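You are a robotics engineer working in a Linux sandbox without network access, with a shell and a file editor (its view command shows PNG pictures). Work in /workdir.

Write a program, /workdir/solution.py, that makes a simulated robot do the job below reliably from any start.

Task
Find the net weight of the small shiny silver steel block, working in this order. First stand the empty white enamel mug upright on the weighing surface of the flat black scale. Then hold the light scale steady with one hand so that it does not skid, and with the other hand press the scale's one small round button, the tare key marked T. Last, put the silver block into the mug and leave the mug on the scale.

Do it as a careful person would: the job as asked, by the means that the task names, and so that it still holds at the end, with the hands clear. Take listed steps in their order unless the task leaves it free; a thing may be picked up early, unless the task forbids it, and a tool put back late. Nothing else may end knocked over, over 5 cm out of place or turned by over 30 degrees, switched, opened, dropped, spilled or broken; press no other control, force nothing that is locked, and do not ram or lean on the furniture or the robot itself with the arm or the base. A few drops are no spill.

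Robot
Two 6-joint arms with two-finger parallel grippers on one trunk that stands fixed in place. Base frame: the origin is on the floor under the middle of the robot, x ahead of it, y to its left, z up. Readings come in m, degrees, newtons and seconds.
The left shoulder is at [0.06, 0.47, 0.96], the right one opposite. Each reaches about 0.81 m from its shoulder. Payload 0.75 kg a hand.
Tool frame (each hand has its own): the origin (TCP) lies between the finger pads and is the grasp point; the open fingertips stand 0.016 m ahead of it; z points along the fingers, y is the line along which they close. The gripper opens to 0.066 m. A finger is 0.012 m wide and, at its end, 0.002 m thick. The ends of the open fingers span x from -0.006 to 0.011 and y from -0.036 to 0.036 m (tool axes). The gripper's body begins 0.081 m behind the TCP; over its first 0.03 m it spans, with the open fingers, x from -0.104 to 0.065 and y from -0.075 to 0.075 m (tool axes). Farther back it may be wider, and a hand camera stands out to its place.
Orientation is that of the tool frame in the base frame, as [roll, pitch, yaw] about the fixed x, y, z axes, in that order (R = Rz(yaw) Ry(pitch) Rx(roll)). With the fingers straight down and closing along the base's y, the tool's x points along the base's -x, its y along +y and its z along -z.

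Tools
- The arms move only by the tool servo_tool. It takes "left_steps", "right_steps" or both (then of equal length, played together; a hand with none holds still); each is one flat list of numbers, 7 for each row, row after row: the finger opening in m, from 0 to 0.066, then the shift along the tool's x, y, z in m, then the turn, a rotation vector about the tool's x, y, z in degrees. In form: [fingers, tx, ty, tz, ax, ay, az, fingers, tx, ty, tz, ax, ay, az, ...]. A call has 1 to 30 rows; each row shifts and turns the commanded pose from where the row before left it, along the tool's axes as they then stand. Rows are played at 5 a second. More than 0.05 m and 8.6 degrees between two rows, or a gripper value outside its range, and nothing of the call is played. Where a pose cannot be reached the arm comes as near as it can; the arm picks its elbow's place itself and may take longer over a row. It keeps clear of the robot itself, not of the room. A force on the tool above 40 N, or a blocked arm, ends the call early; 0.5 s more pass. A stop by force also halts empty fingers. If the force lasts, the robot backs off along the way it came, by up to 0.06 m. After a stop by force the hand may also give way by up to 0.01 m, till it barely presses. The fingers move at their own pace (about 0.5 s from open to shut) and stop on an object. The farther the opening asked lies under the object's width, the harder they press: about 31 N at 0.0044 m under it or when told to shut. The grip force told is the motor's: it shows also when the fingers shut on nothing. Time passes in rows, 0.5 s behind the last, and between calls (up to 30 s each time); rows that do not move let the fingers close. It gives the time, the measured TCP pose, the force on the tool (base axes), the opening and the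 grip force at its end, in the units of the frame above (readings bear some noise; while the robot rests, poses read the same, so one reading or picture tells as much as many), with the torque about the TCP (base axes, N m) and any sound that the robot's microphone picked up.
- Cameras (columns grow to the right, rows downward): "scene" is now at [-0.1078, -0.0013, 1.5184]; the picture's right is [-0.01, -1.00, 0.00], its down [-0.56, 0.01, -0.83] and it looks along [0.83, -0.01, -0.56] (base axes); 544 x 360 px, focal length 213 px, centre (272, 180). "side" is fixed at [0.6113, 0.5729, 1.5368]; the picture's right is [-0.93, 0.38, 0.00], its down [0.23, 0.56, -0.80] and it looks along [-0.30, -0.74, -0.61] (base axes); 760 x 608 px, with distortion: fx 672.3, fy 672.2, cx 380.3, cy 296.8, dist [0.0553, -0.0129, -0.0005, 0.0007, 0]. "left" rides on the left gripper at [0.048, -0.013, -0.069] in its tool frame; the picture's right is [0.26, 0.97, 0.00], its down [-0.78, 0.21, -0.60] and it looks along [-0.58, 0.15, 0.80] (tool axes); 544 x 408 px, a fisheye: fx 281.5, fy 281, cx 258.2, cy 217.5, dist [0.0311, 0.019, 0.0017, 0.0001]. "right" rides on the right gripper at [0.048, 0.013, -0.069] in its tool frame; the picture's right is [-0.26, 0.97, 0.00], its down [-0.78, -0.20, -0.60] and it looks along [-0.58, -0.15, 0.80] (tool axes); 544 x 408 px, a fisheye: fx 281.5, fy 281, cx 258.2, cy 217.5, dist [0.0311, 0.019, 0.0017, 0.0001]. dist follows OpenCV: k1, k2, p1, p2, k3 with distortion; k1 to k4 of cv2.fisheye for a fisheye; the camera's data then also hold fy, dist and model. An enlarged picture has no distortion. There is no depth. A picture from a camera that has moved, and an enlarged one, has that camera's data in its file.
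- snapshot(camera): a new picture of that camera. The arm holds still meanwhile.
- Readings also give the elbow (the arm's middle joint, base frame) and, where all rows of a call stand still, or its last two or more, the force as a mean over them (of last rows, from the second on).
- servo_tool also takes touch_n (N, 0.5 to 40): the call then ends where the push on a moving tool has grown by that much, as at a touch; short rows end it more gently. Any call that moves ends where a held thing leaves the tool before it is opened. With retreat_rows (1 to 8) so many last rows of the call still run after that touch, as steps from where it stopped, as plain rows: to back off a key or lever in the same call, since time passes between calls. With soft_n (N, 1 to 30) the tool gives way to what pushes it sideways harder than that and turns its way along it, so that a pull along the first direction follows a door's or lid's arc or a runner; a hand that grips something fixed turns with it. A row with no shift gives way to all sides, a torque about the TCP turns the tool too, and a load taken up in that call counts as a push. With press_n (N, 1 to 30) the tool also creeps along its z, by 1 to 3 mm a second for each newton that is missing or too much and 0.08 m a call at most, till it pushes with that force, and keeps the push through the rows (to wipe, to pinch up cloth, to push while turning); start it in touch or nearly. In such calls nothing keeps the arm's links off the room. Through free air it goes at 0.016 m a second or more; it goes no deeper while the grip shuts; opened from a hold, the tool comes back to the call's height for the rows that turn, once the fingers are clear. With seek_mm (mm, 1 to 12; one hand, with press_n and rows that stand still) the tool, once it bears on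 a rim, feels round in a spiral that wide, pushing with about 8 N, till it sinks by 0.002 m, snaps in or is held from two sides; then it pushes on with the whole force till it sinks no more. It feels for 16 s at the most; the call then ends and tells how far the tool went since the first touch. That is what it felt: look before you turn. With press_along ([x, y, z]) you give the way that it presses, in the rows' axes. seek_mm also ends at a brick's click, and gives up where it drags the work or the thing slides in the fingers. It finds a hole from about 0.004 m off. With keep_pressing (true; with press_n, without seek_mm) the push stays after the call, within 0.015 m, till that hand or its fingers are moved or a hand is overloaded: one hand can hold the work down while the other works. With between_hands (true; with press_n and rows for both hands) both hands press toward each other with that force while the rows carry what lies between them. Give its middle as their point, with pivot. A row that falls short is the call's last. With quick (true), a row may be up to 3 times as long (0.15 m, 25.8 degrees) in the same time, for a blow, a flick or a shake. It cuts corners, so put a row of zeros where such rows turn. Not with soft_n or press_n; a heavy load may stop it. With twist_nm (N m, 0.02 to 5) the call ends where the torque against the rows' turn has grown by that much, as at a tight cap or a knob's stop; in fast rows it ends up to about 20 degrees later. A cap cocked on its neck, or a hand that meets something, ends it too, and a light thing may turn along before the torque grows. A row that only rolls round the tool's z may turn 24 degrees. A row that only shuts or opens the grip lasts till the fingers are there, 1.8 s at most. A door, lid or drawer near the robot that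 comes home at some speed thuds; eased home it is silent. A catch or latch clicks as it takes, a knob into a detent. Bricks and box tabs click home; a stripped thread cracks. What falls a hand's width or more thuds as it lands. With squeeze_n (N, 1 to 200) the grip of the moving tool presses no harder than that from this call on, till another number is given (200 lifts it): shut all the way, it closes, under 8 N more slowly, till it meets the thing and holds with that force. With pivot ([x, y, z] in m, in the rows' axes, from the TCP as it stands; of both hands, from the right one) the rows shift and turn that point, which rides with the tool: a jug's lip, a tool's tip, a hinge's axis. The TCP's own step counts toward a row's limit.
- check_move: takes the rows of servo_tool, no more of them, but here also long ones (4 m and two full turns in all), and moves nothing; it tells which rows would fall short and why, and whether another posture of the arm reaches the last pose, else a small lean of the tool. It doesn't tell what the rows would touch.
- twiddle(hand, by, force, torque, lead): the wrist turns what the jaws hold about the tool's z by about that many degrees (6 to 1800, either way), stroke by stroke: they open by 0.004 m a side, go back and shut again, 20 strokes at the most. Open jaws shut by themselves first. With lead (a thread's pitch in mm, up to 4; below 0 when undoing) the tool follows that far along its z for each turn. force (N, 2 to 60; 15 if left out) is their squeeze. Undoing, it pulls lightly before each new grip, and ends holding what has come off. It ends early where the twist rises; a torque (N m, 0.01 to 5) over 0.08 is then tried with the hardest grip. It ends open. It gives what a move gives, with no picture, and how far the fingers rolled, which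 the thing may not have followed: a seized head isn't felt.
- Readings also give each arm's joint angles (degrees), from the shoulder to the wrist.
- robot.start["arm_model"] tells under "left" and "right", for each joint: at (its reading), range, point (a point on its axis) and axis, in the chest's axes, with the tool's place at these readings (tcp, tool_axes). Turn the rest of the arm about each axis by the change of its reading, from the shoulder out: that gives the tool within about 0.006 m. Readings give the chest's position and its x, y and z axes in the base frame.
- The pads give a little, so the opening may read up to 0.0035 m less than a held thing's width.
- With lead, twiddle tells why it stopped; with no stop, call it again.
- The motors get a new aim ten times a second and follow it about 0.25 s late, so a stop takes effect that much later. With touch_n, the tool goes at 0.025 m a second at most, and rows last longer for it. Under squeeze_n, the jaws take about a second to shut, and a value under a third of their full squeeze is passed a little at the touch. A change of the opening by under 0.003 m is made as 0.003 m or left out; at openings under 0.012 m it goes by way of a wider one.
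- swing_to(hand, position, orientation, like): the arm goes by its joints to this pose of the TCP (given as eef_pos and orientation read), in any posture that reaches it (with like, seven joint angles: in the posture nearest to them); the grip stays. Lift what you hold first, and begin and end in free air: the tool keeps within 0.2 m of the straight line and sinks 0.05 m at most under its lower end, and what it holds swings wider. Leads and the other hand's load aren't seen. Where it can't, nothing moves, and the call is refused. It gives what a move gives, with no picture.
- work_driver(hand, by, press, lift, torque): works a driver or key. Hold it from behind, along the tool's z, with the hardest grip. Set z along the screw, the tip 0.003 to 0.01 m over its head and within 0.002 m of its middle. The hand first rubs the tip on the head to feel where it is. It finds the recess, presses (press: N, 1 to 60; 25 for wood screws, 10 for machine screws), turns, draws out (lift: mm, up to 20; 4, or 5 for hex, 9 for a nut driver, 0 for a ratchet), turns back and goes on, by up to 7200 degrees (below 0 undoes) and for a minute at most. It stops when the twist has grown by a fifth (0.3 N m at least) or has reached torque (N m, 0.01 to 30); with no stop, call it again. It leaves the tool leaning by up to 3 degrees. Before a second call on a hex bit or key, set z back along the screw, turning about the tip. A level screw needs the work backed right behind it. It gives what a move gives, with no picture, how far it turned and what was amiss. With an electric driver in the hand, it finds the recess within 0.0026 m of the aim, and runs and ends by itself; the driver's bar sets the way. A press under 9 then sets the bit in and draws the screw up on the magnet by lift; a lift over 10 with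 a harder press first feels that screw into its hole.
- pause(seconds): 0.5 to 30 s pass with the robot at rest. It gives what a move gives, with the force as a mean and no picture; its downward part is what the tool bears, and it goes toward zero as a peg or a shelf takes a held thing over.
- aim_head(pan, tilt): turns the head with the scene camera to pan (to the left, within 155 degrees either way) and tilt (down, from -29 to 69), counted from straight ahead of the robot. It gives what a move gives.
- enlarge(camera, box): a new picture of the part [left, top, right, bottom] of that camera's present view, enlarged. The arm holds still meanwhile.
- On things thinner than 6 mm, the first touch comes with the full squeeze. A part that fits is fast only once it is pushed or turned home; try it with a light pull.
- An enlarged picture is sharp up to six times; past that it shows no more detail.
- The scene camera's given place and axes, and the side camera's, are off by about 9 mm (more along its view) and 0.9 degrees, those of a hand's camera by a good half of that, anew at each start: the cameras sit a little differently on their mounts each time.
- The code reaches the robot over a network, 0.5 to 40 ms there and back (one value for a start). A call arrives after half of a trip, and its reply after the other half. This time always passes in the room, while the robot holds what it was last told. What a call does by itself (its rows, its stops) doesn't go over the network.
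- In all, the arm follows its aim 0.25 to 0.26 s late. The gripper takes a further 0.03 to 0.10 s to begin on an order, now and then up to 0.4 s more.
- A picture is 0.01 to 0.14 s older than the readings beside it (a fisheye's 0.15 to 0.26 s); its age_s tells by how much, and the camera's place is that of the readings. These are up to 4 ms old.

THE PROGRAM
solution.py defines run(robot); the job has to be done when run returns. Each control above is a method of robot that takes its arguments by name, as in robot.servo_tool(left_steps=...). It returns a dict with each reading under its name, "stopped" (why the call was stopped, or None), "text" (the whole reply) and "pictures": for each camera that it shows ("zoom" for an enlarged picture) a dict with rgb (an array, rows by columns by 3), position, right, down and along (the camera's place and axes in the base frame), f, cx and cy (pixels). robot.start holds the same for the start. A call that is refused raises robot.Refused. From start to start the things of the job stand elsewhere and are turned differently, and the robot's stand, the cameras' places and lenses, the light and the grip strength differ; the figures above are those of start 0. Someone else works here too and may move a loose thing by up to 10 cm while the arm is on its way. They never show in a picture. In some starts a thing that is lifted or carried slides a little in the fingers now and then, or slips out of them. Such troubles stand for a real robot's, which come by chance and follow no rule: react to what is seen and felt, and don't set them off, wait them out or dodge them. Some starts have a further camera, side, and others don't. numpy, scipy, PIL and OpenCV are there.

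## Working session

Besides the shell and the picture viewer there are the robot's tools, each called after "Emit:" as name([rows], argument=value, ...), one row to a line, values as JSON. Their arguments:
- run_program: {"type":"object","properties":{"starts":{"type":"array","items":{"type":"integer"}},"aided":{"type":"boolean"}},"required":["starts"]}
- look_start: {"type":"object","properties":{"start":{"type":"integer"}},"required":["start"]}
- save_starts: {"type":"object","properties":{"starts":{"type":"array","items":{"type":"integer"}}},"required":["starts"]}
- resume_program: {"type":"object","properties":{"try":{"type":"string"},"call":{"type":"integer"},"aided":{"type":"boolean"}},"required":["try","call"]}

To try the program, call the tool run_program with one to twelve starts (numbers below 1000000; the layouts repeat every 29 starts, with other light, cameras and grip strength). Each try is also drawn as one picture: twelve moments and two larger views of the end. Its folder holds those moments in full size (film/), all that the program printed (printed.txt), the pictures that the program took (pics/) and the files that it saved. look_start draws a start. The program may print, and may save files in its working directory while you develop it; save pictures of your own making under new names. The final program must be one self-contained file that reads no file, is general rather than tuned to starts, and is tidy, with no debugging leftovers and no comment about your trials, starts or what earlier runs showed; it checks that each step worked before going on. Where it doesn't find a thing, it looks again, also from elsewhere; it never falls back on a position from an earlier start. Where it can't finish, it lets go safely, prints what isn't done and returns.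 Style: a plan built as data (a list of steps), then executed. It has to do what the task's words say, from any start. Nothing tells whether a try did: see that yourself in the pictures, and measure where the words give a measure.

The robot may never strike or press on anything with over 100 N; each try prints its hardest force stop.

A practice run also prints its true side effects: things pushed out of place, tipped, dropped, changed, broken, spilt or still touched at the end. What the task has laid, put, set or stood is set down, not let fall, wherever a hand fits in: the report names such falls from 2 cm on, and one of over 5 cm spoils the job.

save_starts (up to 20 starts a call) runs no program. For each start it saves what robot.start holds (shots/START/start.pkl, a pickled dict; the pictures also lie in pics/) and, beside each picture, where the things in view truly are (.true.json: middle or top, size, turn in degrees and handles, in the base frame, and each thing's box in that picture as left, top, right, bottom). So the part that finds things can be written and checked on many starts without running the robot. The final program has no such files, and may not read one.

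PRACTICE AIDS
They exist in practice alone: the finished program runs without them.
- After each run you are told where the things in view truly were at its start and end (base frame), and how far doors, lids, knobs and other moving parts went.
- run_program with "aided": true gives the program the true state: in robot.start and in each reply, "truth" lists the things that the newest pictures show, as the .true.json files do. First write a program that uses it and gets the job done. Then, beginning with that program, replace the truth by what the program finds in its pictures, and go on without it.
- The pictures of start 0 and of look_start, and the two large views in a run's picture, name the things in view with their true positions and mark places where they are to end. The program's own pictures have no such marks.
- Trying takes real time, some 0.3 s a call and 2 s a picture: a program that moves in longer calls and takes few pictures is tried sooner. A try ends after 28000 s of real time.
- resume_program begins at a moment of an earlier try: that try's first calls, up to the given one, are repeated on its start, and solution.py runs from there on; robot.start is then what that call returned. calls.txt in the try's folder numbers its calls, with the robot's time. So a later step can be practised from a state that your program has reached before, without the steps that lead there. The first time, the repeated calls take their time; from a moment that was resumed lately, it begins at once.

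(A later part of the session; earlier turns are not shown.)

Emit:
run_program(starts=[184,185,186,187,188,189,190,191,192,193,194,195], aided=true)

```text
start 184: the program ran to its end; ended at 224 s after 161 calls; force stops 0; side effects: none; picture: runs/028_start184/film.png
truly, at the start (base frame, m): enamel mug middle [0.429, -0.018, 0.94], turned -54.0 degrees; parts scale pan top [0.524, 0.265, 0.918], turned -105.0 degrees; parts scale middle [0.507, 0.27, 0.909], turned -105.0 degrees; parts scale tare button middle [0.41, 0.239, 0.919], slid to -0.0 (shut 0.0, open 0.002); steel spacer block middle [0.327, 0.115, 0.907], turned 71.0 degrees; wire splice with sleeve middle [0.4, -0.45, 0.907], turned 100.0 degrees; tapper spindle middle [0.46, -0.71, 1.06], slid to 0.0 (shut 0.0, open 0.012); tinned lug on a board middle [0.4, -0.27, 0.911], turned -90.0 degrees; solder spool middle [0.5, -0.303, 0.914], turned -90.0 degrees; dial gauge plunger middle [0.55, -0.19, 1.054], slid to -0.0 (shut 0.0, open 0.03); finishing rag middle [0.533, 0.464, 0.902], its own corners [[0.613, 0.428, 0.901], [0.609, 0.428, 0.903], [0.46, 0.431, 0.901], [0.457, 0.434, 0.901]], 55% lying open; paint shaker switch middle [0.654, 0.21, 0.929], turned to -0.0 degrees (shut 0.0, open 50.0); marker drawer middle [0.476, -0.548, 0.765], slid to 0.0 (shut 0.0, open 0.328); dial gauge stand middle [0.563, -0.19, 0.995], turned -90.0 degrees; powder coated bracket middle [0.34, 0.65, 0.917], turned 100.0 degrees
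truly, at the end (base frame, m): enamel mug middle [0.535, 0.236, 0.958], turned 2.0 degrees; parts scale pan top [0.518, 0.233, 0.918], turned -104.0 degrees; parts scale middle [0.501, 0.237, 0.909], turned -104.0 degrees; parts scale tare button middle [0.404, 0.205, 0.919], slid to -0.0 (shut 0.0, open 0.002); steel spacer block middle [0.523, 0.232, 0.929], turned 143.0 degrees; wire splice with sleeve middle [0.4, -0.45, 0.907], turned 100.0 degrees; powder coated bracket middle [0.34, 0.65, 0.917], turned 100.0 degrees; tapper spindle middle [0.46, -0.71, 1.06], slid to 0.0 (shut 0.0, open 0.012); tinned lug on a board middle [0.4, -0.27, 0.911], turned -90.0 degrees; finishing rag middle [0.533, 0.464, 0.902], its own corners [[0.613, 0.428, 0.901], [0.609, 0.428, 0.903], [0.46, 0.431, 0.901], [0.457, 0.434, 0.901]], 55% lying open; gummed carburetor middle [0.42, 0.75, 0.926], turned 105.0 degrees; solder spool middle [0.5, -0.303, 0.914], turned -90.0 degrees; dial gauge plunger middle [0.55, -0.19, 1.054], slid to -0.0 (shut 0.0, open 0.03)
truly, parts that move: parts scale tare button slides from 0 (shut) to 2 (open) mm: -0 at the start, -0 to 0.7 on the way, -0 at the end; tapper spindle slides from 0 (shut) to 12 (open) mm: 0 at the start, 0 to 0 on the way, 0 at the end; dial gauge plunger slides from 0 (shut) to 30 (open) mm: -0 at the start, -0 to -0 on the way, -0 at the end; paint shaker switch turns from 0 (shut) to 50 (open) degrees: -0 at the start, -0 to -0 on the way, -0 at the end; marker drawer slides from 0 (shut) to 328 (open) mm: 0 at the start, 0 to 0 on the way, 0 at the end; paint shaker cradle turns from -40 (shut) to 40 (open) degrees: -40 at the start, -40 to -40 on the way, -40 at the end; tape drawer slides from 0 (shut) to 328 (open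) mm: 0 at the start, 0 to 0 on the way, 0 at the end; ultrasonic cleaner switch turns from 0 (shut) to 50 (open) degrees: -0 at the start, -0 to -0 on the way, -0 at the end
Done; the display shows a net weight of 140 g.

start 185: the program ran to its end; ended at 246 s after 177 calls; force stops 0; side effects: none; picture: runs/028_start185/film.png
truly, at the start (base frame, m): enamel mug middle [0.441, -0.176, 0.94], turned 83.0 degrees; parts scale pan top [0.527, 0.071, 0.918], turned -113.0 degrees; parts scale middle [0.51, 0.078, 0.909], turned -113.0 degrees; parts scale tare button middle [0.409, 0.061, 0.919], slid to -0.0 (shut 0.0, open 0.002); steel spacer block middle [0.314, 0.027, 0.907], turned 153.0 degrees; finishing rag middle [0.533, 0.264, 0.902], its own corners [[0.613, 0.229, 0.901], [0.609, 0.229, 0.903], [0.46, 0.231, 0.901], [0.457, 0.234, 0.901]], 55% lying open; dial gauge plunger middle [0.55, -0.39, 1.054], slid to -0.0 (shut 0.0, open 0.03); powder coated bracket middle [0.34, 0.45, 0.917], turned 100.0 degrees
truly, at the end (base frame, m): enamel mug middle [0.517, 0.068, 0.958], turned 127.0 degrees; parts scale pan top [0.527, 0.071, 0.918], turned -113.0 degrees; parts scale middle [0.51, 0.078, 0.909], turned -113.0 degrees; parts scale tare button middle [0.409, 0.061, 0.919], slid to -0.0 (shut 0.0, open 0.002); steel spacer block middle [0.543, 0.043, 0.942], turned -37.0 degrees; powder coated bracket middle [0.34, 0.45, 0.917], turned 100.0 degrees; tinned lug on a board middle [0.4, -0.47, 0.911], turned -90.0 degrees; gummed carburetor middle [0.42, 0.55, 0.926], turned 105.0 degrees; dial gauge plunger middle [0.55, -0.39, 1.054], slid to -0.0 (shut 0.0, open 0.03); wire splice with sleeve middle [0.4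, -0.65, 0.907], turned 100.0 degrees; solder spool middle [0.5, -0.502, 0.914], turned -90.0 degrees; dial gauge stand middle [0.563, -0.39, 0.995], turned -90.0 degrees; finishing rag middle [0.533, 0.264, 0.902], its own corners [[0.613, 0.229, 0.901], [0.609, 0.229, 0.903], [0.46, 0.231, 0.901], [0.457, 0.234, 0.901]], 55% lying open; rusty coat hook middle [0.4, 0.8, 0.919], turned 110.0 degrees
truly, parts that move: parts scale tare button slides from 0 (shut) to 2 (open) mm: -0 at the start, -0 to 1.6 on the way, -0 at the end; dial gauge plunger slides from 0 (shut) to 30 (open) mm: -0 at the start, -0 to -0 on the way, -0 at the end; paint shaker switch turns from 0 (shut) to 50 (open) degrees: -0 at the start, -0 to -0 on the way, -0 at the end; paint shaker cradle turns from -40 (shut) to 40 (open) degrees: -40 at the start, -40 to -40 on the way, -40 at the end; tape drawer slides from 0 (shut) to 328 (open) mm: 0 at the start, 0 to 0 on the way, 0 at the end; ultrasonic cleaner switch turns from 0 (shut) to 50 (open) degrees: -0 at the start, -0 to -0 on the way, -0 at the end; soldering station dial turns from 0 (shut) to 200 (open) degrees: 0 at the start, 0 to 0 on the way, 0 at the end; screwdriver drawer slides from 0 (shut) to 328 (open) mm: -0 at the start, -0 to -0 on the way, -0 at the end
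Done; the display shows a net weight of 140 g.

start 186: the program ran to its end; ended at 258 s after 183 calls; force stops 0; side effects: none; picture: runs/028_start186/film.png
truly, at the start (base frame, m): enamel mug middle [0.331, -0.121, 0.94], turned 159.0 degrees; parts scale pan top [0.501, 0.093, 0.918], turned 90.0 degrees; parts scale middle [0.519, 0.093, 0.909], turned 90.0 degrees; parts scale tare button middle [0.605, 0.148, 0.919], slid to -0.0 (shut 0.0, open 0.002); steel spacer block middle [0.363, 0.148, 0.907], turned -140.0 degrees; tinned lug on a board middle [0.4, -0.47, 0.911], turned -90.0 degrees; dial gauge plunger middle [0.55, -0.39, 1.054], slid to -0.0 (shut 0.0, open 0.03); solder spool middle [0.5, -0.503, 0.914], turned -90.0 degrees; wire splice with sleeve middle [0.4, -0.65, 0.907], turned 100.0 degrees; dial gauge stand middle [0.563, -0.39, 0.995], turned -90.0 degrees; finishing rag middle [0.533, 0.264, 0.902], its own corners [[0.613, 0.228, 0.901], [0.609, 0.228, 0.903], [0.46, 0.231, 0.901], [0.457, 0.234, 0.901]], 55% lying open; powder coated bracket middle [0.34, 0.45, 0.917], turned 100.0 degrees; tape drawer middle [0.476, 0.202, 0.765], slid to 0.0 (shut 0.0, open 0.328)
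truly, at the end (base frame, m): enamel mug middle [0.478, 0.084, 0.958], turned 166.0 degrees; parts scale pan top [0.501, 0.093, 0.918], turned 90.0 degrees; parts scale middle [0.519, 0.093, 0.909], turned 90.0 degrees; parts scale tare button middle [0.605, 0.148, 0.919], slid to -0.0 (shut 0.0, open 0.002); steel spacer block middle [0.5, 0.069, 0.942], turned -41.0 degrees; powder coated bracket middle [0.34, 0.45, 0.917], turned 100.0 degrees; tinned lug on a board middle [0.4, -0.47, 0.911], turned -90.0 degrees; gummed carburetor middle [0.42, 0.55, 0.926], turned 105.0 degrees; dial gauge plunger middle [0.55, -0.39, 1.054], slid to -0.0 (shut 0.0, open 0.03); wire splice with sleeve middle [0.4, -0.65, 0.907], turned 100.0 degrees; solder spool middle [0.5, -0.503, 0.914], turned -90.0 degrees; dial gauge stand middle [0.563, -0.39, 0.995], turned -90.0 degrees; finishing rag middle [0.533, 0.264, 0.902], its own corners [[0.613, 0.228, 0.901], [0.609, 0.228, 0.903], [0.46, 0.231, 0.901], [0.457, 0.234, 0.901]], 55% lying open; rusty coat hook middle [0.4, 0.8, 0.919], turned 110.0 degrees
truly, parts that move: parts scale tare button slides from 0 (shut) to 2 (open) mm: -0 at the start, -0 to 1.7 on the way, -0 at the end; dial gauge plunger slides from 0 (shut) to 30 (open) mm: -0 at the start, -0 to -0 on the way, -0 at the end; tape drawer slides from 0 (shut) to 328 (open) mm: 0 at the start, 0 to 0 on the way, 0 at the end; paint shaker switch turns from 0 (shut) to 50 (open) degrees: -0 at the start, -0 to -0 on the way, -0 at the end; paint shaker cradle turns from -40 (shut) to 40 (open) degrees: -40 at the start, -40 to -40 on the way, -40 at the end; ultrasonic cleaner switch turns from 0 (shut) to 50 (open) degrees: -0 at the start, -0 to -0 on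 the way, -0 at the end; screwdriver drawer slides from 0 (shut) to 328 (open) mm: -0 at the start, -0 to -0 on the way, -0 at the end; soldering station dial turns from 0 (shut) to 200 (open) degrees: 0 at the start, 0 to 0 on the way, 0 at the end
Trying to hold the scale and press its tare key: the scale is not where it was
Done; the display shows a net weight of 140 g.

start 187: the program ran to its end; ended at 288 s after 216 calls; force stops 0; side effects: none; picture: runs/028_start187/film.png
truly, at the start (base frame, m): enamel mug middle [0.43, -0.133, 0.94], turned -178.0 degrees; parts scale pan top [0.359, 0.103, 0.918], turned 90.0 degrees; parts scale middle [0.377, 0.103, 0.909], turned 90.0 degrees; hydraulic shop press middle [-2.18, -0.57, 0.765], turned 90.0 degrees; parts scale tare button middle [0.463, 0.158, 0.919], slid to -0.0 (shut 0.0, open 0.002); steel spacer block middle [0.314, -0.052, 0.907], turned 19.0 degrees; finishing rag middle [0.533, 0.264, 0.902], its own corners [[0.613, 0.228, 0.901], [0.609, 0.228, 0.903], [0.46, 0.231, 0.901], [0.457, 0.234, 0.901]], 55% lying open; powder coated bracket middle [0.34, 0.45, 0.917], turned 100.0 degrees; dial gauge plunger middle [0.55, -0.39, 1.054], slid to -0.0 (shut 0.0, open 0.03)
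truly, at the end (base frame, m): enamel mug middle [0.344, 0.092, 0.958], turned -176.0 degrees; parts scale pan top [0.359, 0.103, 0.918], turned 90.0 degrees; parts scale middle [0.377, 0.103, 0.909], turned 90.0 degrees; hydraulic shop press middle [-2.18, -0.57, 0.765], turned 90.0 degrees; parts scale tare button middle [0.463, 0.158, 0.919], slid to -0.0 (shut 0.0, open 0.002); steel spacer block middle [0.364, 0.088, 0.929], turned 48.0 degrees; powder coated bracket middle [0.34, 0.45, 0.917], turned 100.0 degrees; tinned lug on a board middle [0.4, -0.47, 0.911], turned -90.0 degrees; gummed carburetor middle [0.42, 0.55, 0.926], turned 105.0 degrees; dial gauge plunger middle [0.55, -0.39, 1.054], slid to -0.0 (shut 0.0, open 0.03); wire splice with sleeve middle [0.4, -0.65, 0.907], turned 100.0 degrees; solder spool middle [0.5, -0.503, 0.914], turned -90.0 degrees; dial gauge stand middle [0.563, -0.39, 0.995], turned -90.0 degrees; finishing rag middle [0.533, 0.264, 0.902], its own corners [[0.613, 0.228, 0.901], [0.609, 0.228, 0.903], [0.46, 0.231, 0.901], [0.457, 0.234, 0.901]], 55% lying open; rusty coat hook middle [0.4, 0.8, 0.919], turned 110.0 degrees
truly, parts that move: parts scale tare button slides from 0 (shut) to 2 (open) mm: -0 at the start, -0 to 2 on the way, -0 at the end; dial gauge plunger slides from 0 (shut) to 30 (open) mm: -0 at the start, -0 to -0 on the way, -0 at the end; paint shaker switch turns from 0 (shut) to 50 (open) degrees: -0 at the start, -0 to -0 on the way, -0 at the end; tape drawer slides from 0 (shut) to 328 (open) mm: 0 at the start, 0 to 0 on the way, 0 at the end; paint shaker cradle turns from -40 (shut) to 40 (open) degrees: -40 at the start, -40 to -40 on the way, -40 at the end; screwdriver drawer slides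 from 0 (shut) to 328 (open) mm: -0 at the start, -0 to -0 on the way, -0 at the end; soldering station dial turns from 0 (shut) to 200 (open) degrees: 0 at the start, 0 to 0 on the way, 0 at the end; ultrasonic cleaner switch turns from 0 (shut) to 50 (open) degrees: -0 at the start, -0 to -0 on the way, -0 at the end
Trying to hold the scale and press its tare key: the mug has been moved
Done; the display shows a net weight of 140 g.

start 188: the program ran to its end; ended at 312 s after 227 calls; force stops 0; side effects: none; picture: runs/028_start188/film.png
truly, at the start (base frame, m): enamel mug middle [0.404, -0.164, 0.94], turned -127.0 degrees; parts scale pan top [0.531, 0.086, 0.918], turned 91.0 degrees; parts scale middle [0.549, 0.086, 0.909], turned 91.0 degrees; parts scale tare button middle [0.634, 0.142, 0.919], slid to -0.0 (shut 0.0, open 0.002); steel spacer block middle [0.365, 0.119, 0.907], turned -105.0 degrees; finishing rag middle [0.583, 0.264, 0.902], its own corners [[0.663, 0.228, 0.901], [0.659, 0.228, 0.903], [0.51, 0.231, 0.901], [0.507, 0.234, 0.901]], 55% lying open; powder coated bracket middle [0.39, 0.45, 0.917], turned 100.0 degrees; dial gauge plunger middle [0.6, -0.39, 1.054], slid to -0.0 (shut 0.0, open 0.03)
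truly, at the end (base frame, m): enamel mug middle [0.515, 0.07, 0.958], turned -134.0 degrees; parts scale pan top [0.531, 0.086, 0.918], turned 91.0 degrees; parts scale middle [0.549, 0.086, 0.909], turned 91.0 degrees; parts scale tare button middle [0.634, 0.142, 0.919], slid to -0.0 (shut 0.0, open 0.002); steel spacer block middle [0.535, 0.074, 0.929], turned -39.0 degrees; powder coated bracket middle [0.39, 0.45, 0.917], turned 100.0 degrees; tinned lug on a board middle [0.45, -0.47, 0.911], turned -90.0 degrees; gummed carburetor middle [0.47, 0.55, 0.926], turned 105.0 degrees; wire splice with sleeve middle [0.45, -0.65, 0.907], turned 100.0 degrees; dial gauge plunger middle [0.6, -0.39, 1.054], slid to -0.0 (shut 0.0, open 0.03); solder spool middle [0.55, -0.503, 0.914], turned -90.0 degrees; dial gauge stand middle [0.613, -0.39, 0.995], turned -90.0 degrees
truly, parts that move: parts scale tare button slides from 0 (shut) to 2 (open) mm: -0 at the start, -0 to 2 on the way, -0 at the end; dial gauge plunger slides from 0 (shut) to 30 (open) mm: -0 at the start, -0 to -0 on the way, -0 at the end; paint shaker switch turns from 0 (shut) to 50 (open) degrees: -0 at the start, -0 to -0 on the way, -0 at the end; tape drawer slides from 0 (shut) to 328 (open) mm: 0 at the start, 0 to 0 on the way, 0 at the end; paint shaker cradle turns from -40 (shut) to 40 (open) degrees: -40 at the start, -40 to -40 on the way, -40 at the end; screwdriver drawer slides from 0 (shut) to 328 (open) mm: -0 at the start, -0 to -0 on the way, -0 at the end; soldering station dial turns from 0 (shut) to 200 (open) degrees: 0 at the start, 0 to 0 on the way, 0 at the end; ultrasonic cleaner switch turns from 0 (shut) to 50 (open) degrees: -0 at the start, -0 to -0 on the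 way, -0 at the end
Trying to put the block into the mug: the left arm was stopped: stopped in row 6 (left hand): the held thing left the tool; the commanded pose is now the measured one
Done; the display could not be read.

start 189: the program ran to its end; ended at 315 s after 230 calls; force stops 0; side effects: none; picture: runs/028_start189/film.png
truly, at the start (base frame, m): enamel mug middle [0.51, -0.097, 0.94], turned 64.0 degrees; parts scale pan top [0.531, 0.194, 0.918], turned -56.0 degrees; parts scale middle [0.516, 0.184, 0.909], turned -56.0 degrees; hydraulic shop press middle [-2.08, -0.47, 0.765], turned 90.0 degrees; parts scale tare button middle [0.476, 0.09, 0.919], slid to -0.0 (shut 0.0, open 0.002); steel spacer block middle [0.474, 0.013, 0.907], turned 140.0 degrees; tapper spindle middle [0.56, -0.81, 1.06], slid to 0.0 (shut 0.0, open 0.012); wire splice with sleeve middle [0.5, -0.55, 0.907], turned 100.0 degrees; tapper crank middle [0.56, -0.869, 1.151], turned to 0.0 degrees (shut 0.0, open 4320.0); tinned lug on a board middle [0.5, -0.37, 0.911], turned -90.0 degrees
truly, at the end (base frame, m): enamel mug middle [0.531, 0.204, 0.958], turned 69.0 degrees; parts scale pan top [0.531, 0.194, 0.918], turned -56.0 degrees; parts scale middle [0.516, 0.184, 0.909], turned -56.0 degrees; hydraulic shop press middle [-2.08, -0.47, 0.765], turned 90.0 degrees; parts scale tare button middle [0.476, 0.09, 0.919], slid to -0.0 (shut 0.0, open 0.002); steel spacer block middle [0.531, 0.185, 0.929], turned 152.0 degrees; powder coated bracket middle [0.44, 0.55, 0.917], turned 100.0 degrees; wire splice with sleeve middle [0.5, -0.55, 0.907], turned 100.0 degrees; tinned lug on a board middle [0.5, -0.37, 0.911], turned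 -90.0 degrees; gummed carburetor middle [0.52, 0.65, 0.926], turned 105.0 degrees; solder spool middle [0.6, -0.403, 0.914], turned -90.0 degrees
truly, parts that move: parts scale tare button slides from 0 (shut) to 2 (open) mm: -0 at the start, -0 to 0.9 on the way, -0 at the end; tapper spindle slides from 0 (shut) to 12 (open) mm: 0 at the start, 0 to 0 on the way, 0 at the end; tapper crank turns from 0 (shut) to 4320 (open) degrees: 0 at the start, 0 to 0 on the way, 0 at the end; dial gauge plunger slides from 0 (shut) to 30 (open) mm: -0 at the start, -0 to -0 on the way, -0 at the end; paint shaker switch turns from 0 (shut) to 50 (open) degrees: -0 at the start, -0 to -0 on the way, -0 at the end; screwdriver drawer slides from 0 (shut) to 328 (open) mm: -0 at the start, -0 to -0 on the way, -0 at the end; soldering station dial turns from 0 (shut) to 200 (open) degrees: 0 at the start, 0 to 0 on the way, 0 at the end; tape drawer slides from 0 (shut) to 328 (open) mm: 0 at the start, 0 to 0 on the way, 0 at the end
Trying to put the block into the mug: the block can't be brought to its place
Trying to put the block into the mug: the block is not where it was
Done; the display shows a net weight of 140 g.

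start 190: the program ran to its end; ended at 226 s after 171 calls; force stops 0; side effects: none; picture: runs/028_start190/film.png
truly, at the start (base frame, m): enamel mug middle [0.413, -0.131, 0.94], turned -88.0 degrees; parts scale pan top [0.554, 0.087, 0.918], turned -162.0 degrees; parts scale middle [0.548, 0.104, 0.909], turned -162.0 degrees; hydraulic shop press middle [-2.13, -0.521, 0.765], turned 90.0 degrees; parts scale tare button middle [0.469, 0.169, 0.919], slid to -0.0 (shut 0.0, open 0.002); steel spacer block middle [0.368, 0.073, 0.907], turned -171.0 degrees; dial gauge plunger middle [0.6, -0.34, 1.054], slid to -0.0 (shut 0.0, open 0.03)
truly, at the end (base frame, m): enamel mug middle [0.561, 0.065, 0.958], turned -73.0 degrees; parts scale pan top [0.556, 0.091, 0.918], turned -161.0 degrees; parts scale middle [0.55, 0.108, 0.909], turned -161.0 degrees; hydraulic shop press middle [-2.13, -0.521, 0.765], turned 90.0 degrees; parts scale tare button middle [0.47, 0.171, 0.919], slid to -0.0 (shut 0.0, open 0.002); steel spacer block middle [0.574, 0.072, 0.942], turned -30.0 degrees; powder coated bracket middle [0.39, 0.5, 0.917], turned 100.0 degrees; tinned lug on a board middle [0.45, -0.42, 0.911], turned -90.0 degrees; gummed carburetor middle [0.47, 0.6, 0.926], turned 105.0 degrees; wire splice with sleeve middle [0.45, -0.6, 0.907], turned 100.0 degrees; dial gauge plunger middle [0.6, -0.34, 1.054], slid to -0.0 (shut 0.0, open 0.03); solder spool middle [0.55, -0.452, 0.914], turned -90.0 degrees; dial gauge stand middle [0.613, -0.34, 0.995], turned -90.0 degrees; finishing rag middle [0.583, 0.314, 0.902], its own corners [[0.663, 0.279, 0.901], [0.659, 0.279, 0.903], [0.51, 0.281, 0.901], [0.507, 0.284, 0.901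]], 55% lying open
truly, parts that move: parts scale tare button slides from 0 (shut) to 2 (open) mm: -0 at the start, -0 to 2 on the way, -0 at the end; dial gauge plunger slides from 0 (shut) to 30 (open) mm: -0 at the start, -0 to -0 on the way, -0 at the end; paint shaker switch turns from 0 (shut) to 50 (open) degrees: -0 at the start, -0 to -0 on the way, -0 at the end; tape drawer slides from 0 (shut) to 328 (open) mm: 0 at the start, 0 to 0 on the way, 0 at the end; screwdriver drawer slides from 0 (shut) to 328 (open) mm: -0 at the start, -0 to -0 on the way, -0 at the end; paint shaker cradle turns from -40 (shut) to 40 (open) degrees: -40 at the start, -40 to -40 on the way, -40 at the end; soldering station dial turns from 0 (shut) to 200 (open) degrees: 0 at the start, 0 to 0 on the way, 0 at the end; ultrasonic cleaner switch turns from 0 (shut) to 50 (open) degrees: -0 at the start, -0 to -0 on the way, -0 at the end
Done; the display shows a net weight of 140 g.

start 191: the program ran to its end; ended at 425 s after 316 calls; force stops 0; side effects: none; picture: runs/028_start191/film.png
truly, at the start (base frame, m): enamel mug middle [0.411, -0.184, 0.94], turned -75.0 degrees; parts scale pan top [0.515, 0.079, 0.918], turned 99.0 degrees; parts scale middle [0.533, 0.082, 0.909], turned 99.0 degrees; parts scale tare button middle [0.609, 0.15, 0.919], slid to -0.0 (shut 0.0, open 0.002); steel spacer block middle [0.388, -0.066, 0.907], turned 157.0 degrees; powder coated bracket middle [0.39, 0.45, 0.917], turned 100.0 degrees; finishing rag middle [0.583, 0.264, 0.902], its own corners [[0.663, 0.228, 0.901], [0.659, 0.228, 0.903], [0.51, 0.231, 0.901], [0.507, 0.234, 0.901]], 55% lying open; dial gauge plunger middle [0.6, -0.39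, 1.054], slid to -0.0 (shut 0.0, open 0.03)
truly, at the end (base frame, m): enamel mug middle [0.513, 0.063, 0.958], turned -97.0 degrees; parts scale pan top [0.523, 0.087, 0.918], turned 99.0 degrees; parts scale middle [0.541, 0.09, 0.909], turned 99.0 degrees; parts scale tare button middle [0.617, 0.158, 0.919], slid to -0.0 (shut 0.0, open 0.002); steel spacer block middle [0.52, 0.064, 0.942], turned -75.0 degrees; powder coated bracket middle [0.39, 0.45, 0.917], turned 100.0 degrees; tinned lug on a board middle [0.45, -0.47, 0.911], turned -90.0 degrees; gummed carburetor middle [0.47, 0.55, 0.926], turned 105.0 degrees; wire splice with sleeve middle [0.45, -0.65, 0.907], turned 100.0 degrees; dial gauge plunger middle [0.6, -0.39, 1.054], slid to -0.0 (shut 0.0, open 0.03); solder spool middle [0.55, -0.503, 0.914], turned -90.0 degrees; dial gauge stand middle [0.613, -0.39, 0.995], turned -90.0 degrees
truly, parts that move: parts scale tare button slides from 0 (shut) to 2 (open) mm: -0 at the start, -0 to 2 on the way, -0 at the end; dial gauge plunger slides from 0 (shut) to 30 (open) mm: -0 at the start, -0 to -0 on the way, -0 at the end; paint shaker switch turns from 0 (shut) to 50 (open) degrees: -0 at the start, -0 to -0 on the way, -0 at the end; paint shaker cradle turns from -40 (shut) to 40 (open) degrees: -40 at the start, -40 to -40 on the way, -40 at the end; tape drawer slides from 0 (shut) to 328 (open) mm: 0 at the start, 0 to 0 on the way, 0 at the end; screwdriver drawer slides from 0 (shut) to 328 (open) mm: -0 at the start, -0 to -0 on the way, -0 at the end; soldering station dial turns from 0 (shut) to 200 (open) degrees: 0 at the start, 0 to 0 on the way, 0 at the end; ultrasonic cleaner switch turns from 0 (shut) to 50 (open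) degrees: -0 at the start, -0 to -0 on the way, -0 at the end
Trying to stand the mug on the scale: the mug can't be brought to its place
Trying to hold the scale and press its tare key: the display shows -23 g
Done; the display shows a net weight of 140 g.

start 192: the program ran to its end; ended at 263 s after 185 calls; force stops 0; side effects: none; picture: runs/028_start192/film.png
truly, at the start (base frame, m): enamel mug middle [0.441, -0.182, 0.94], turned -120.0 degrees; parts scale pan top [0.539, 0.027, 0.918], turned 155.0 degrees; parts scale middle [0.547, 0.043, 0.909], turned 155.0 degrees; hydraulic shop press middle [-2.13, -0.521, 0.765], turned 90.0 degrees; parts scale tare button middle [0.534, 0.144, 0.919], slid to -0.0 (shut 0.0, open 0.002); steel spacer block middle [0.373, 0.083, 0.907], turned -39.0 degrees; dial gauge plunger middle [0.6, -0.34, 1.054], slid to -0.0 (shut 0.0, open 0.03); tinned lug on a board middle [0.45, -0.42, 0.911], turned -90.0 degrees
truly, at the end (base frame, m): enamel mug middle [0.525, 0.003, 0.958], turned -144.0 degrees; parts scale pan top [0.54, 0.027, 0.918], turned 155.0 degrees; parts scale middle [0.548, 0.043, 0.909], turned 155.0 degrees; hydraulic shop press middle [-2.13, -0.521, 0.765], turned 90.0 degrees; parts scale tare button middle [0.534, 0.144, 0.919], slid to -0.0 (shut 0.0, open 0.002); steel spacer block middle [0.545, 0.001, 0.942], turned 110.0 degrees; powder coated bracket middle [0.39, 0.5, 0.917], turned 100.0 degrees; tinned lug on a board middle [0.45, -0.42, 0.911], turned -90.0 degrees; gummed carburetor middle [0.47, 0.6, 0.926], turned 105.0 degrees; wire splice with sleeve middle [0.45, -0.6, 0.907], turned 100.0 degrees; dial gauge plunger middle [0.6,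 -0.34, 1.054], slid to -0.0 (shut 0.0, open 0.03); solder spool middle [0.55, -0.452, 0.914], turned -90.0 degrees; dial gauge stand middle [0.613, -0.34, 0.995], turned -90.0 degrees; finishing rag middle [0.583, 0.314, 0.902], its own corners [[0.663, 0.279, 0.901], [0.659, 0.279, 0.903], [0.51, 0.281, 0.901], [0.507, 0.284, 0.901]], 55% lying open
truly, parts that move: parts scale tare button slides from 0 (shut) to 2 (open) mm: -0 at the start, -0 to 1 on the way, -0 at the end; dial gauge plunger slides from 0 (shut) to 30 (open) mm: -0 at the start, -0 to -0 on the way, -0 at the end; paint shaker switch turns from 0 (shut) to 50 (open) degrees: -0 at the start, -0 to -0 on the way, -0 at the end; screwdriver drawer slides from 0 (shut) to 328 (open) mm: -0 at the start, -0 to -0 on the way, -0 at the end; paint shaker cradle turns from -40 (shut) to 40 (open) degrees: -40 at the start, -40 to -40 on the way, -40 at the end; soldering station dial turns from 0 (shut) to 200 (open) degrees: 0 at the start, 0 to 0 on the way, 0 at the end; tape drawer slides from 0 (shut) to 328 (open) mm: 0 at the start, 0 to 0 on the way, 0 at the end; ultrasonic cleaner switch turns from 0 (shut) to 50 (open) degrees: -0 at the start, -0 to -0 on the way, -0 at the end
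Done; the display shows a net weight of 140 g.

start 193: the program ran to its end; ended at 260 s after 187 calls; force stops 0; side effects: none; picture: runs/028_start193/film.png
truly, at the start (base frame, m): enamel mug middle [0.372, -0.02, 0.94], turned 142.0 degrees; parts scale pan top [0.524, 0.17, 0.918], turned 176.0 degrees; parts scale middle [0.525, 0.188, 0.909], turned 176.0 degrees; hydraulic shop press middle [-2.18, -0.47, 0.765], turned 90.0 degrees; parts scale tare button middle [0.476, 0.278, 0.919], slid to -0.0 (shut 0.0, open 0.002); steel spacer block middle [0.382, 0.159, 0.907], turned -145.0 degrees; wire splice with sleeve middle [0.4, -0.55, 0.907], turned 100.0 degrees; tinned lug on a board middle [0.4, -0.37, 0.911], turned -90.0 degrees; dial gauge plunger middle [0.55, -0.29, 1.054], slid to -0.0 (shut 0.0, open 0.03); solder spool middle [0.5, -0.403, 0.914], turned -90.0 degrees; tapper spindle middle [0.46, -0.81, 1.06], slid to 0.0 (shut 0.0, open 0.012); dial gauge stand middle [0.563, -0.29, 0.995], turned -90.0 degrees; finishing rag middle [0.533, 0.364, 0.902], its own corners [[0.613, 0.328, 0.901], [0.609, 0.328, 0.903], [0.46, 0.331, 0.901], [0.457, 0.334, 0.901]], 55% lying open; powder coated bracket middle [0.34, 0.55, 0.917], turned 100.0 degrees; tapper crank middle [0.46, -0.869, 1.151], turned to 0.0 degrees (shut 0.0, open 4320.0); paint shaker switch middle [0.654, 0.11, 0.929], turned to -0.0 degrees (shut 0.0, open 50.0)
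truly, at the end (base frame, m): enamel mug middle [0.512, 0.175, 0.958], turned -169.0 degrees; parts scale pan top [0.528, 0.174, 0.918], turned 176.0 degrees; parts scale middle [0.529, 0.192, 0.909], turned 176.0 degrees; hydraulic shop press middle [-2.18, -0.47, 0.765], turned 90.0 degrees; parts scale tare button middle [0.48, 0.282, 0.919], slid to -0.0 (shut 0.0, open 0.002); steel spacer block middle [0.534, 0.169, 0.929], turned -37.0 degrees; powder coated bracket middle [0.34, 0.55, 0.917], turned 100.0 degrees; wire splice with sleeve middle [0.4, -0.55, 0.907], turned 100.0 degrees; tinned lug on a board middle [0.4, -0.37, 0.911], turned -90.0 degrees; gummed carburetor middle [0.42, 0.65, 0.926], turned 105.0 degrees; solder spool middle [0.5, -0.403, 0.914], turned -90.0 degrees; dial gauge plunger middle [0.55, -0.29, 1.054], slid to -0.0 (shut 0.0, open 0.03); finishing rag middle [0.533, 0.364, 0.902], its own corners [[0.613, 0.328, 0.901], [0.609, 0.328, 0.903], [0.46, 0.331, 0.901], [0.457, 0.334, 0.901]], 55% lying open; tapper spindle middle [0.46, -0.81, 1.06], slid to 0.0 (shut 0.0, open 0.012); dial gauge stand middle [0.563, -0.29, 0.995], turned -90.0 degrees; tapper crank middle [0.46, -0.869, 1.151], turned to 0.0 degrees (shut 0.0, open 4320.0)
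truly, parts that move: parts scale tare button slides from 0 (shut) to 2 (open) mm: -0 at the start, -0 to 1.9 on the way, -0 at the end; dial gauge plunger slides from 0 (shut) to 30 (open) mm: -0 at the start, -0 to -0 on the way, -0 at the end; tapper spindle slides from 0 (shut) to 12 (open) mm: 0 at the start, 0 to 0 on the way, 0 at the end; tapper crank turns from 0 (shut) to 4320 (open) degrees: 0 at the start, 0 to 0 on the way, 0 at the end; paint shaker switch turns from 0 (shut) to 50 (open) degrees: -0 at the start, -0 to -0 on the way, -0 at the end; paint shaker cradle turns from -40 (shut) to 40 (open) degrees: -40 at the start, -40 to -40 on the way, -40 at the end; ultrasonic cleaner switch turns from 0 (shut) to 50 (open) degrees: -0 at the start, -0 to -0 on the way, -0 at the end; tape drawer slides from 0 (shut) to 328 (open) mm: 0 at the start, 0 to 0 on the way, 0 at the end
Trying to hold the scale and press its tare key: the mug has been moved
Done; the display shows a net weight of 140 g.

start 194: the program ran to its end; ended at 273 s after 197 calls; force stops 0; side effects: none; picture: runs/028_start194/film.png
truly, at the start (base frame, m): enamel mug middle [0.348, -0.019, 0.94], turned -170.0 degrees; parts scale pan top [0.503, 0.217, 0.918], turned 11.0 degrees; parts scale middle [0.506, 0.199, 0.909], turned 11.0 degrees; parts scale tare button middle [0.577, 0.125, 0.919], slid to -0.0 (shut 0.0, open 0.002); steel spacer block middle [0.344, 0.098, 0.907], turned 107.0 degrees; wire splice with sleeve middle [0.4, -0.55, 0.907], turned 100.0 degrees; tinned lug on a board middle [0.4, -0.37, 0.911], turned -90.0 degrees; dial gauge plunger middle [0.55, -0.29, 1.054], slid to -0.0 (shut 0.0, open 0.03); solder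 spool middle [0.5, -0.403, 0.914], turned -90.0 degrees; dial gauge stand middle [0.563, -0.29, 0.995], turned -90.0 degrees; finishing rag middle [0.533, 0.364, 0.902], its own corners [[0.613, 0.328, 0.901], [0.609, 0.328, 0.903], [0.46, 0.331, 0.901], [0.457, 0.334, 0.901]], 55% lying open; powder coated bracket middle [0.34, 0.55, 0.917], turned 100.0 degrees; tapper crank middle [0.46, -0.869, 1.151], turned to 0.0 degrees (shut 0.0, open 4320.0); paint shaker switch middle [0.654, 0.11, 0.929], turned to -0.0 degrees (shut 0.0, open 50.0)
truly, at the end (base frame, m): enamel mug middle [0.476, 0.23, 0.958], turned -170.0 degrees; parts scale pan top [0.503, 0.217, 0.918], turned 11.0 degrees; parts scale middle [0.506, 0.199, 0.909], turned 11.0 degrees; parts scale tare button middle [0.577, 0.125, 0.919], slid to -0.0 (shut 0.0, open 0.002); steel spacer block middle [0.494, 0.231, 0.929], turned 151.0 degrees; powder coated bracket middle [0.34, 0.55, 0.917], turned 100.0 degrees; wire splice with sleeve middle [0.4, -0.55, 0.907], turned 100.0 degrees; tinned lug on a board middle [0.4, -0.37, 0.911], turned -90.0 degrees; gummed carburetor middle [0.42, 0.65, 0.926], turned 105.0 degrees; solder spool middle [0.5, -0.403, 0.914], turned -90.0 degrees; dial gauge plunger middle [0.55, -0.29, 1.054], slid to -0.0 (shut 0.0, open 0.03); finishing rag middle [0.533, 0.364, 0.902], its own corners [[0.613, 0.328, 0.901], [0.609, 0.328, 0.903], [0.46, 0.331, 0.901], [0.457, 0.334, 0.901]], 55% lying open; tapper spindle middle [0.46, -0.81, 1.06], slid to 0.0 (shut 0.0, open 0.012); dial gauge stand middle [0.563, -0.29, 0.995], turned -90.0 degrees
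truly, parts that move: parts scale tare button slides from 0 (shut) to 2 (open) mm: -0 at the start, -0 to 1.2 on the way, -0 at the end; dial gauge plunger slides from 0 (shut) to 30 (open) mm: -0 at the start, -0 to -0 on the way, -0 at the end; tapper crank turns from 0 (shut) to 4320 (open) degrees: 0 at the start, 0 to 0 on the way, 0 at the end; paint shaker switch turns from 0 (shut) to 50 (open) degrees: -0 at the start, -0 to -0 on the way, -0 at the end; ultrasonic cleaner switch turns from 0 (shut) to 50 (open) degrees: -0 at the start, -0 to -0 on the way, -0 at the end; tape drawer slides from 0 (shut) to 328 (open) mm: 0 at the start, 0 to 0 on the way, 0 at the end; paint shaker cradle turns from -40 (shut) to 40 (open) degrees: -40 at the start, -40 to -40 on the way, -40 at the end; screwdriver drawer slides from 0 (shut) to 328 (open) mm: -0 at the start, -0 to -0 on the way, -0 at the end
Trying to stand the mug on the scale: the mug is not where it was
Done; the display could not be read.

start 195: the program ran to its end; ended at 293 s after 194 calls; force stops 1, the hardest at 40 N; side effects: none; picture: runs/028_start195/film.png
truly, at the start (base frame, m): enamel mug middle [0.345, -0.133, 0.94], turned 134.0 degrees; parts scale pan top [0.498, 0.136, 0.918], turned 73.0 degrees; parts scale middle [0.515, 0.131, 0.909], turned 73.0 degrees; parts scale tare button middle [0.613, 0.158, 0.919], slid to -0.0 (shut 0.0, open 0.002); steel spacer block middle [0.32, 0.136, 0.907], turned -60.0 degrees; dial gauge plunger middle [0.55, -0.34, 1.054], slid to -0.0 (shut 0.0, open 0.03); tinned lug on a board middle [0.4, -0.42, 0.911], turned -90.0 degrees; finishing rag middle [0.533, 0.314, 0.902], its own corners [[0.613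, 0.278, 0.901], [0.609, 0.278, 0.903], [0.46, 0.281, 0.901], [0.457, 0.284, 0.901]], 55% lying open; dial gauge stand middle [0.563, -0.34, 0.995], turned -90.0 degrees; soldering iron lead middle [0.624, -0.194, 0.906]
truly, at the end (base frame, m): enamel mug middle [0.472, 0.12, 0.958], turned -172.0 degrees; parts scale pan top [0.498, 0.136, 0.918], turned 73.0 degrees; parts scale middle [0.515, 0.131, 0.909], turned 73.0 degrees; parts scale tare button middle [0.613, 0.158, 0.919], slid to -0.0 (shut 0.0, open 0.002); steel spacer block middle [0.499, 0.115, 0.929], turned -31.0 degrees; powder coated bracket middle [0.34, 0.5, 0.917], turned 100.0 degrees; tinned lug on a board middle [0.4, -0.42, 0.911], turned -90.0 degrees; gummed carburetor middle [0.42, 0.6, 0.926], turned 105.0 degrees; wire splice with sleeve middle [0.4, -0.6, 0.907], turned 100.0 degrees; dial gauge plunger middle [0.55, -0.34, 1.054], slid to -0.0 (shut 0.0, open 0.03); solder spool middle [0.5, -0.453, 0.914], turned -90.0 degrees; dial gauge stand middle [0.563, -0.34, 0.995], turned -90.0 degrees; finishing rag middle [0.533, 0.314, 0.902], its own corners [[0.613, 0.278, 0.901], [0.609, 0.278, 0.903], [0.46, 0.281, 0.901], [0.457, 0.284, 0.901]], 55% lying open
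truly, parts that move: parts scale tare button slides from 0 (shut) to 2 (open) mm: -0 at the start, -0 to 0.8 on the way, -0 at the end; dial gauge plunger slides from 0 (shut) to 30 (open) mm: -0 at the start, -0 to -0 on the way, -0 at the end; paint shaker switch turns from 0 (shut) to 50 (open) degrees: -0 at the start, -0 to -0 on the way, -0 at the end; paint shaker cradle turns from -40 (shut) to 40 (open) degrees: -40 at the start, -40 to -40 on the way, -40 at the end; ultrasonic cleaner switch turns from 0 (shut) to 50 (open) degrees: -0 at the start, -0 to -0 on the way, -0 at the end; tape drawer slides from 0 (shut) to 328 (open) mm: 0 at the start, 0 to 0 on the way, 0 at the end; screwdriver drawer slides from 0 (shut) to 328 (open) mm: -0 at the start, -0 to -0 on the way, -0 at the end; tapper spindle slides from 0 (shut) to 12 (open) mm: 0 at the start, 0 to 0 on the way, 0 at the end
Trying to put the block into the mug: the block is not well in the fingers
Done; the display shows a net weight of 140 g.
```

```bash
cd /workdir && ./sm 028 2>&1 | head -150
```

```text
== runs/028_start184 161 calls
163 163.8 READ weigh 0;219 222.7 READ weigh 140;
== runs/028_start185 177 calls
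181 182.8 READ weigh 0;238 244.8 READ weigh 140;
== runs/028_start186 183 calls
 77 84.8 MEASURE r scale FAILED; 77 84.8 SETBACK the scale is not where it was;170 180.7 READ weigh 0;236 251.8 READ weigh 140;
== runs/028_start187 216 calls
 78 85.9 SETBACK the mug has been moved;221 219.3 READ weigh 0;284 281.4 READ weigh 140;
== runs/028_start188 227 calls
181 184.1 READ weigh 0;216 224.1 !! servo_tool stopped in row 6 (left hand): the held thing left the tool; the commanded po;216 224.1 SETBACK the left arm was stopped: stopped in row 6 (left hand): the held thing left the to;230 237.8 READ weigh 0;284 294.7 MEASURE l scale FAILED;294 305.5 READ weigh None;
== runs/028_start189 230 calls
167 177.2 READ weigh 0;182 190.3 SETBACK the block can't be brought to its place;207 214.1 MEASURE r block FAILED;207 214.1 SETBACK the block is not where it was;307 313.2 READ weigh 140;
== runs/028_start190 171 calls
174 165.5 READ weigh 0;228 224.9 READ weigh 140;
== runs/028_start191 316 calls
 60 63.3 SETBACK the mug can't be brought to its place;241 235.9 READ weigh -23;241 235.9 SETBACK the display shows -23 g;345 336.1 READ weigh 0;416 419.0 READ weigh 140;
== runs/028_start192 185 calls
139 134.2 READ weigh 0;244 256.9 READ weigh 140;
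== runs/028_start193 187 calls
 75 77.1 SETBACK the mug has been moved;198 201.2 READ weigh 0;254 258.6 READ weigh 140;
== runs/028_start194 197 calls
 26 22.9 MEASURE l mug FAILED; 26 22.9 SETBACK the mug is not where it was;182 181.6 READ weigh 0;256 267.2 READ weigh None;
== runs/028_start195 194 calls
 34 34.1 !! servo_tool stopped in row 4 (left hand): the force on the tool passed its limit at 40 N ;142 155.2 READ weigh 0;176 193.8 SETBACK the block is not well in the fingers;248 280.0 MEASURE l scale FAILED;253 286.0 READ weigh 140;
```

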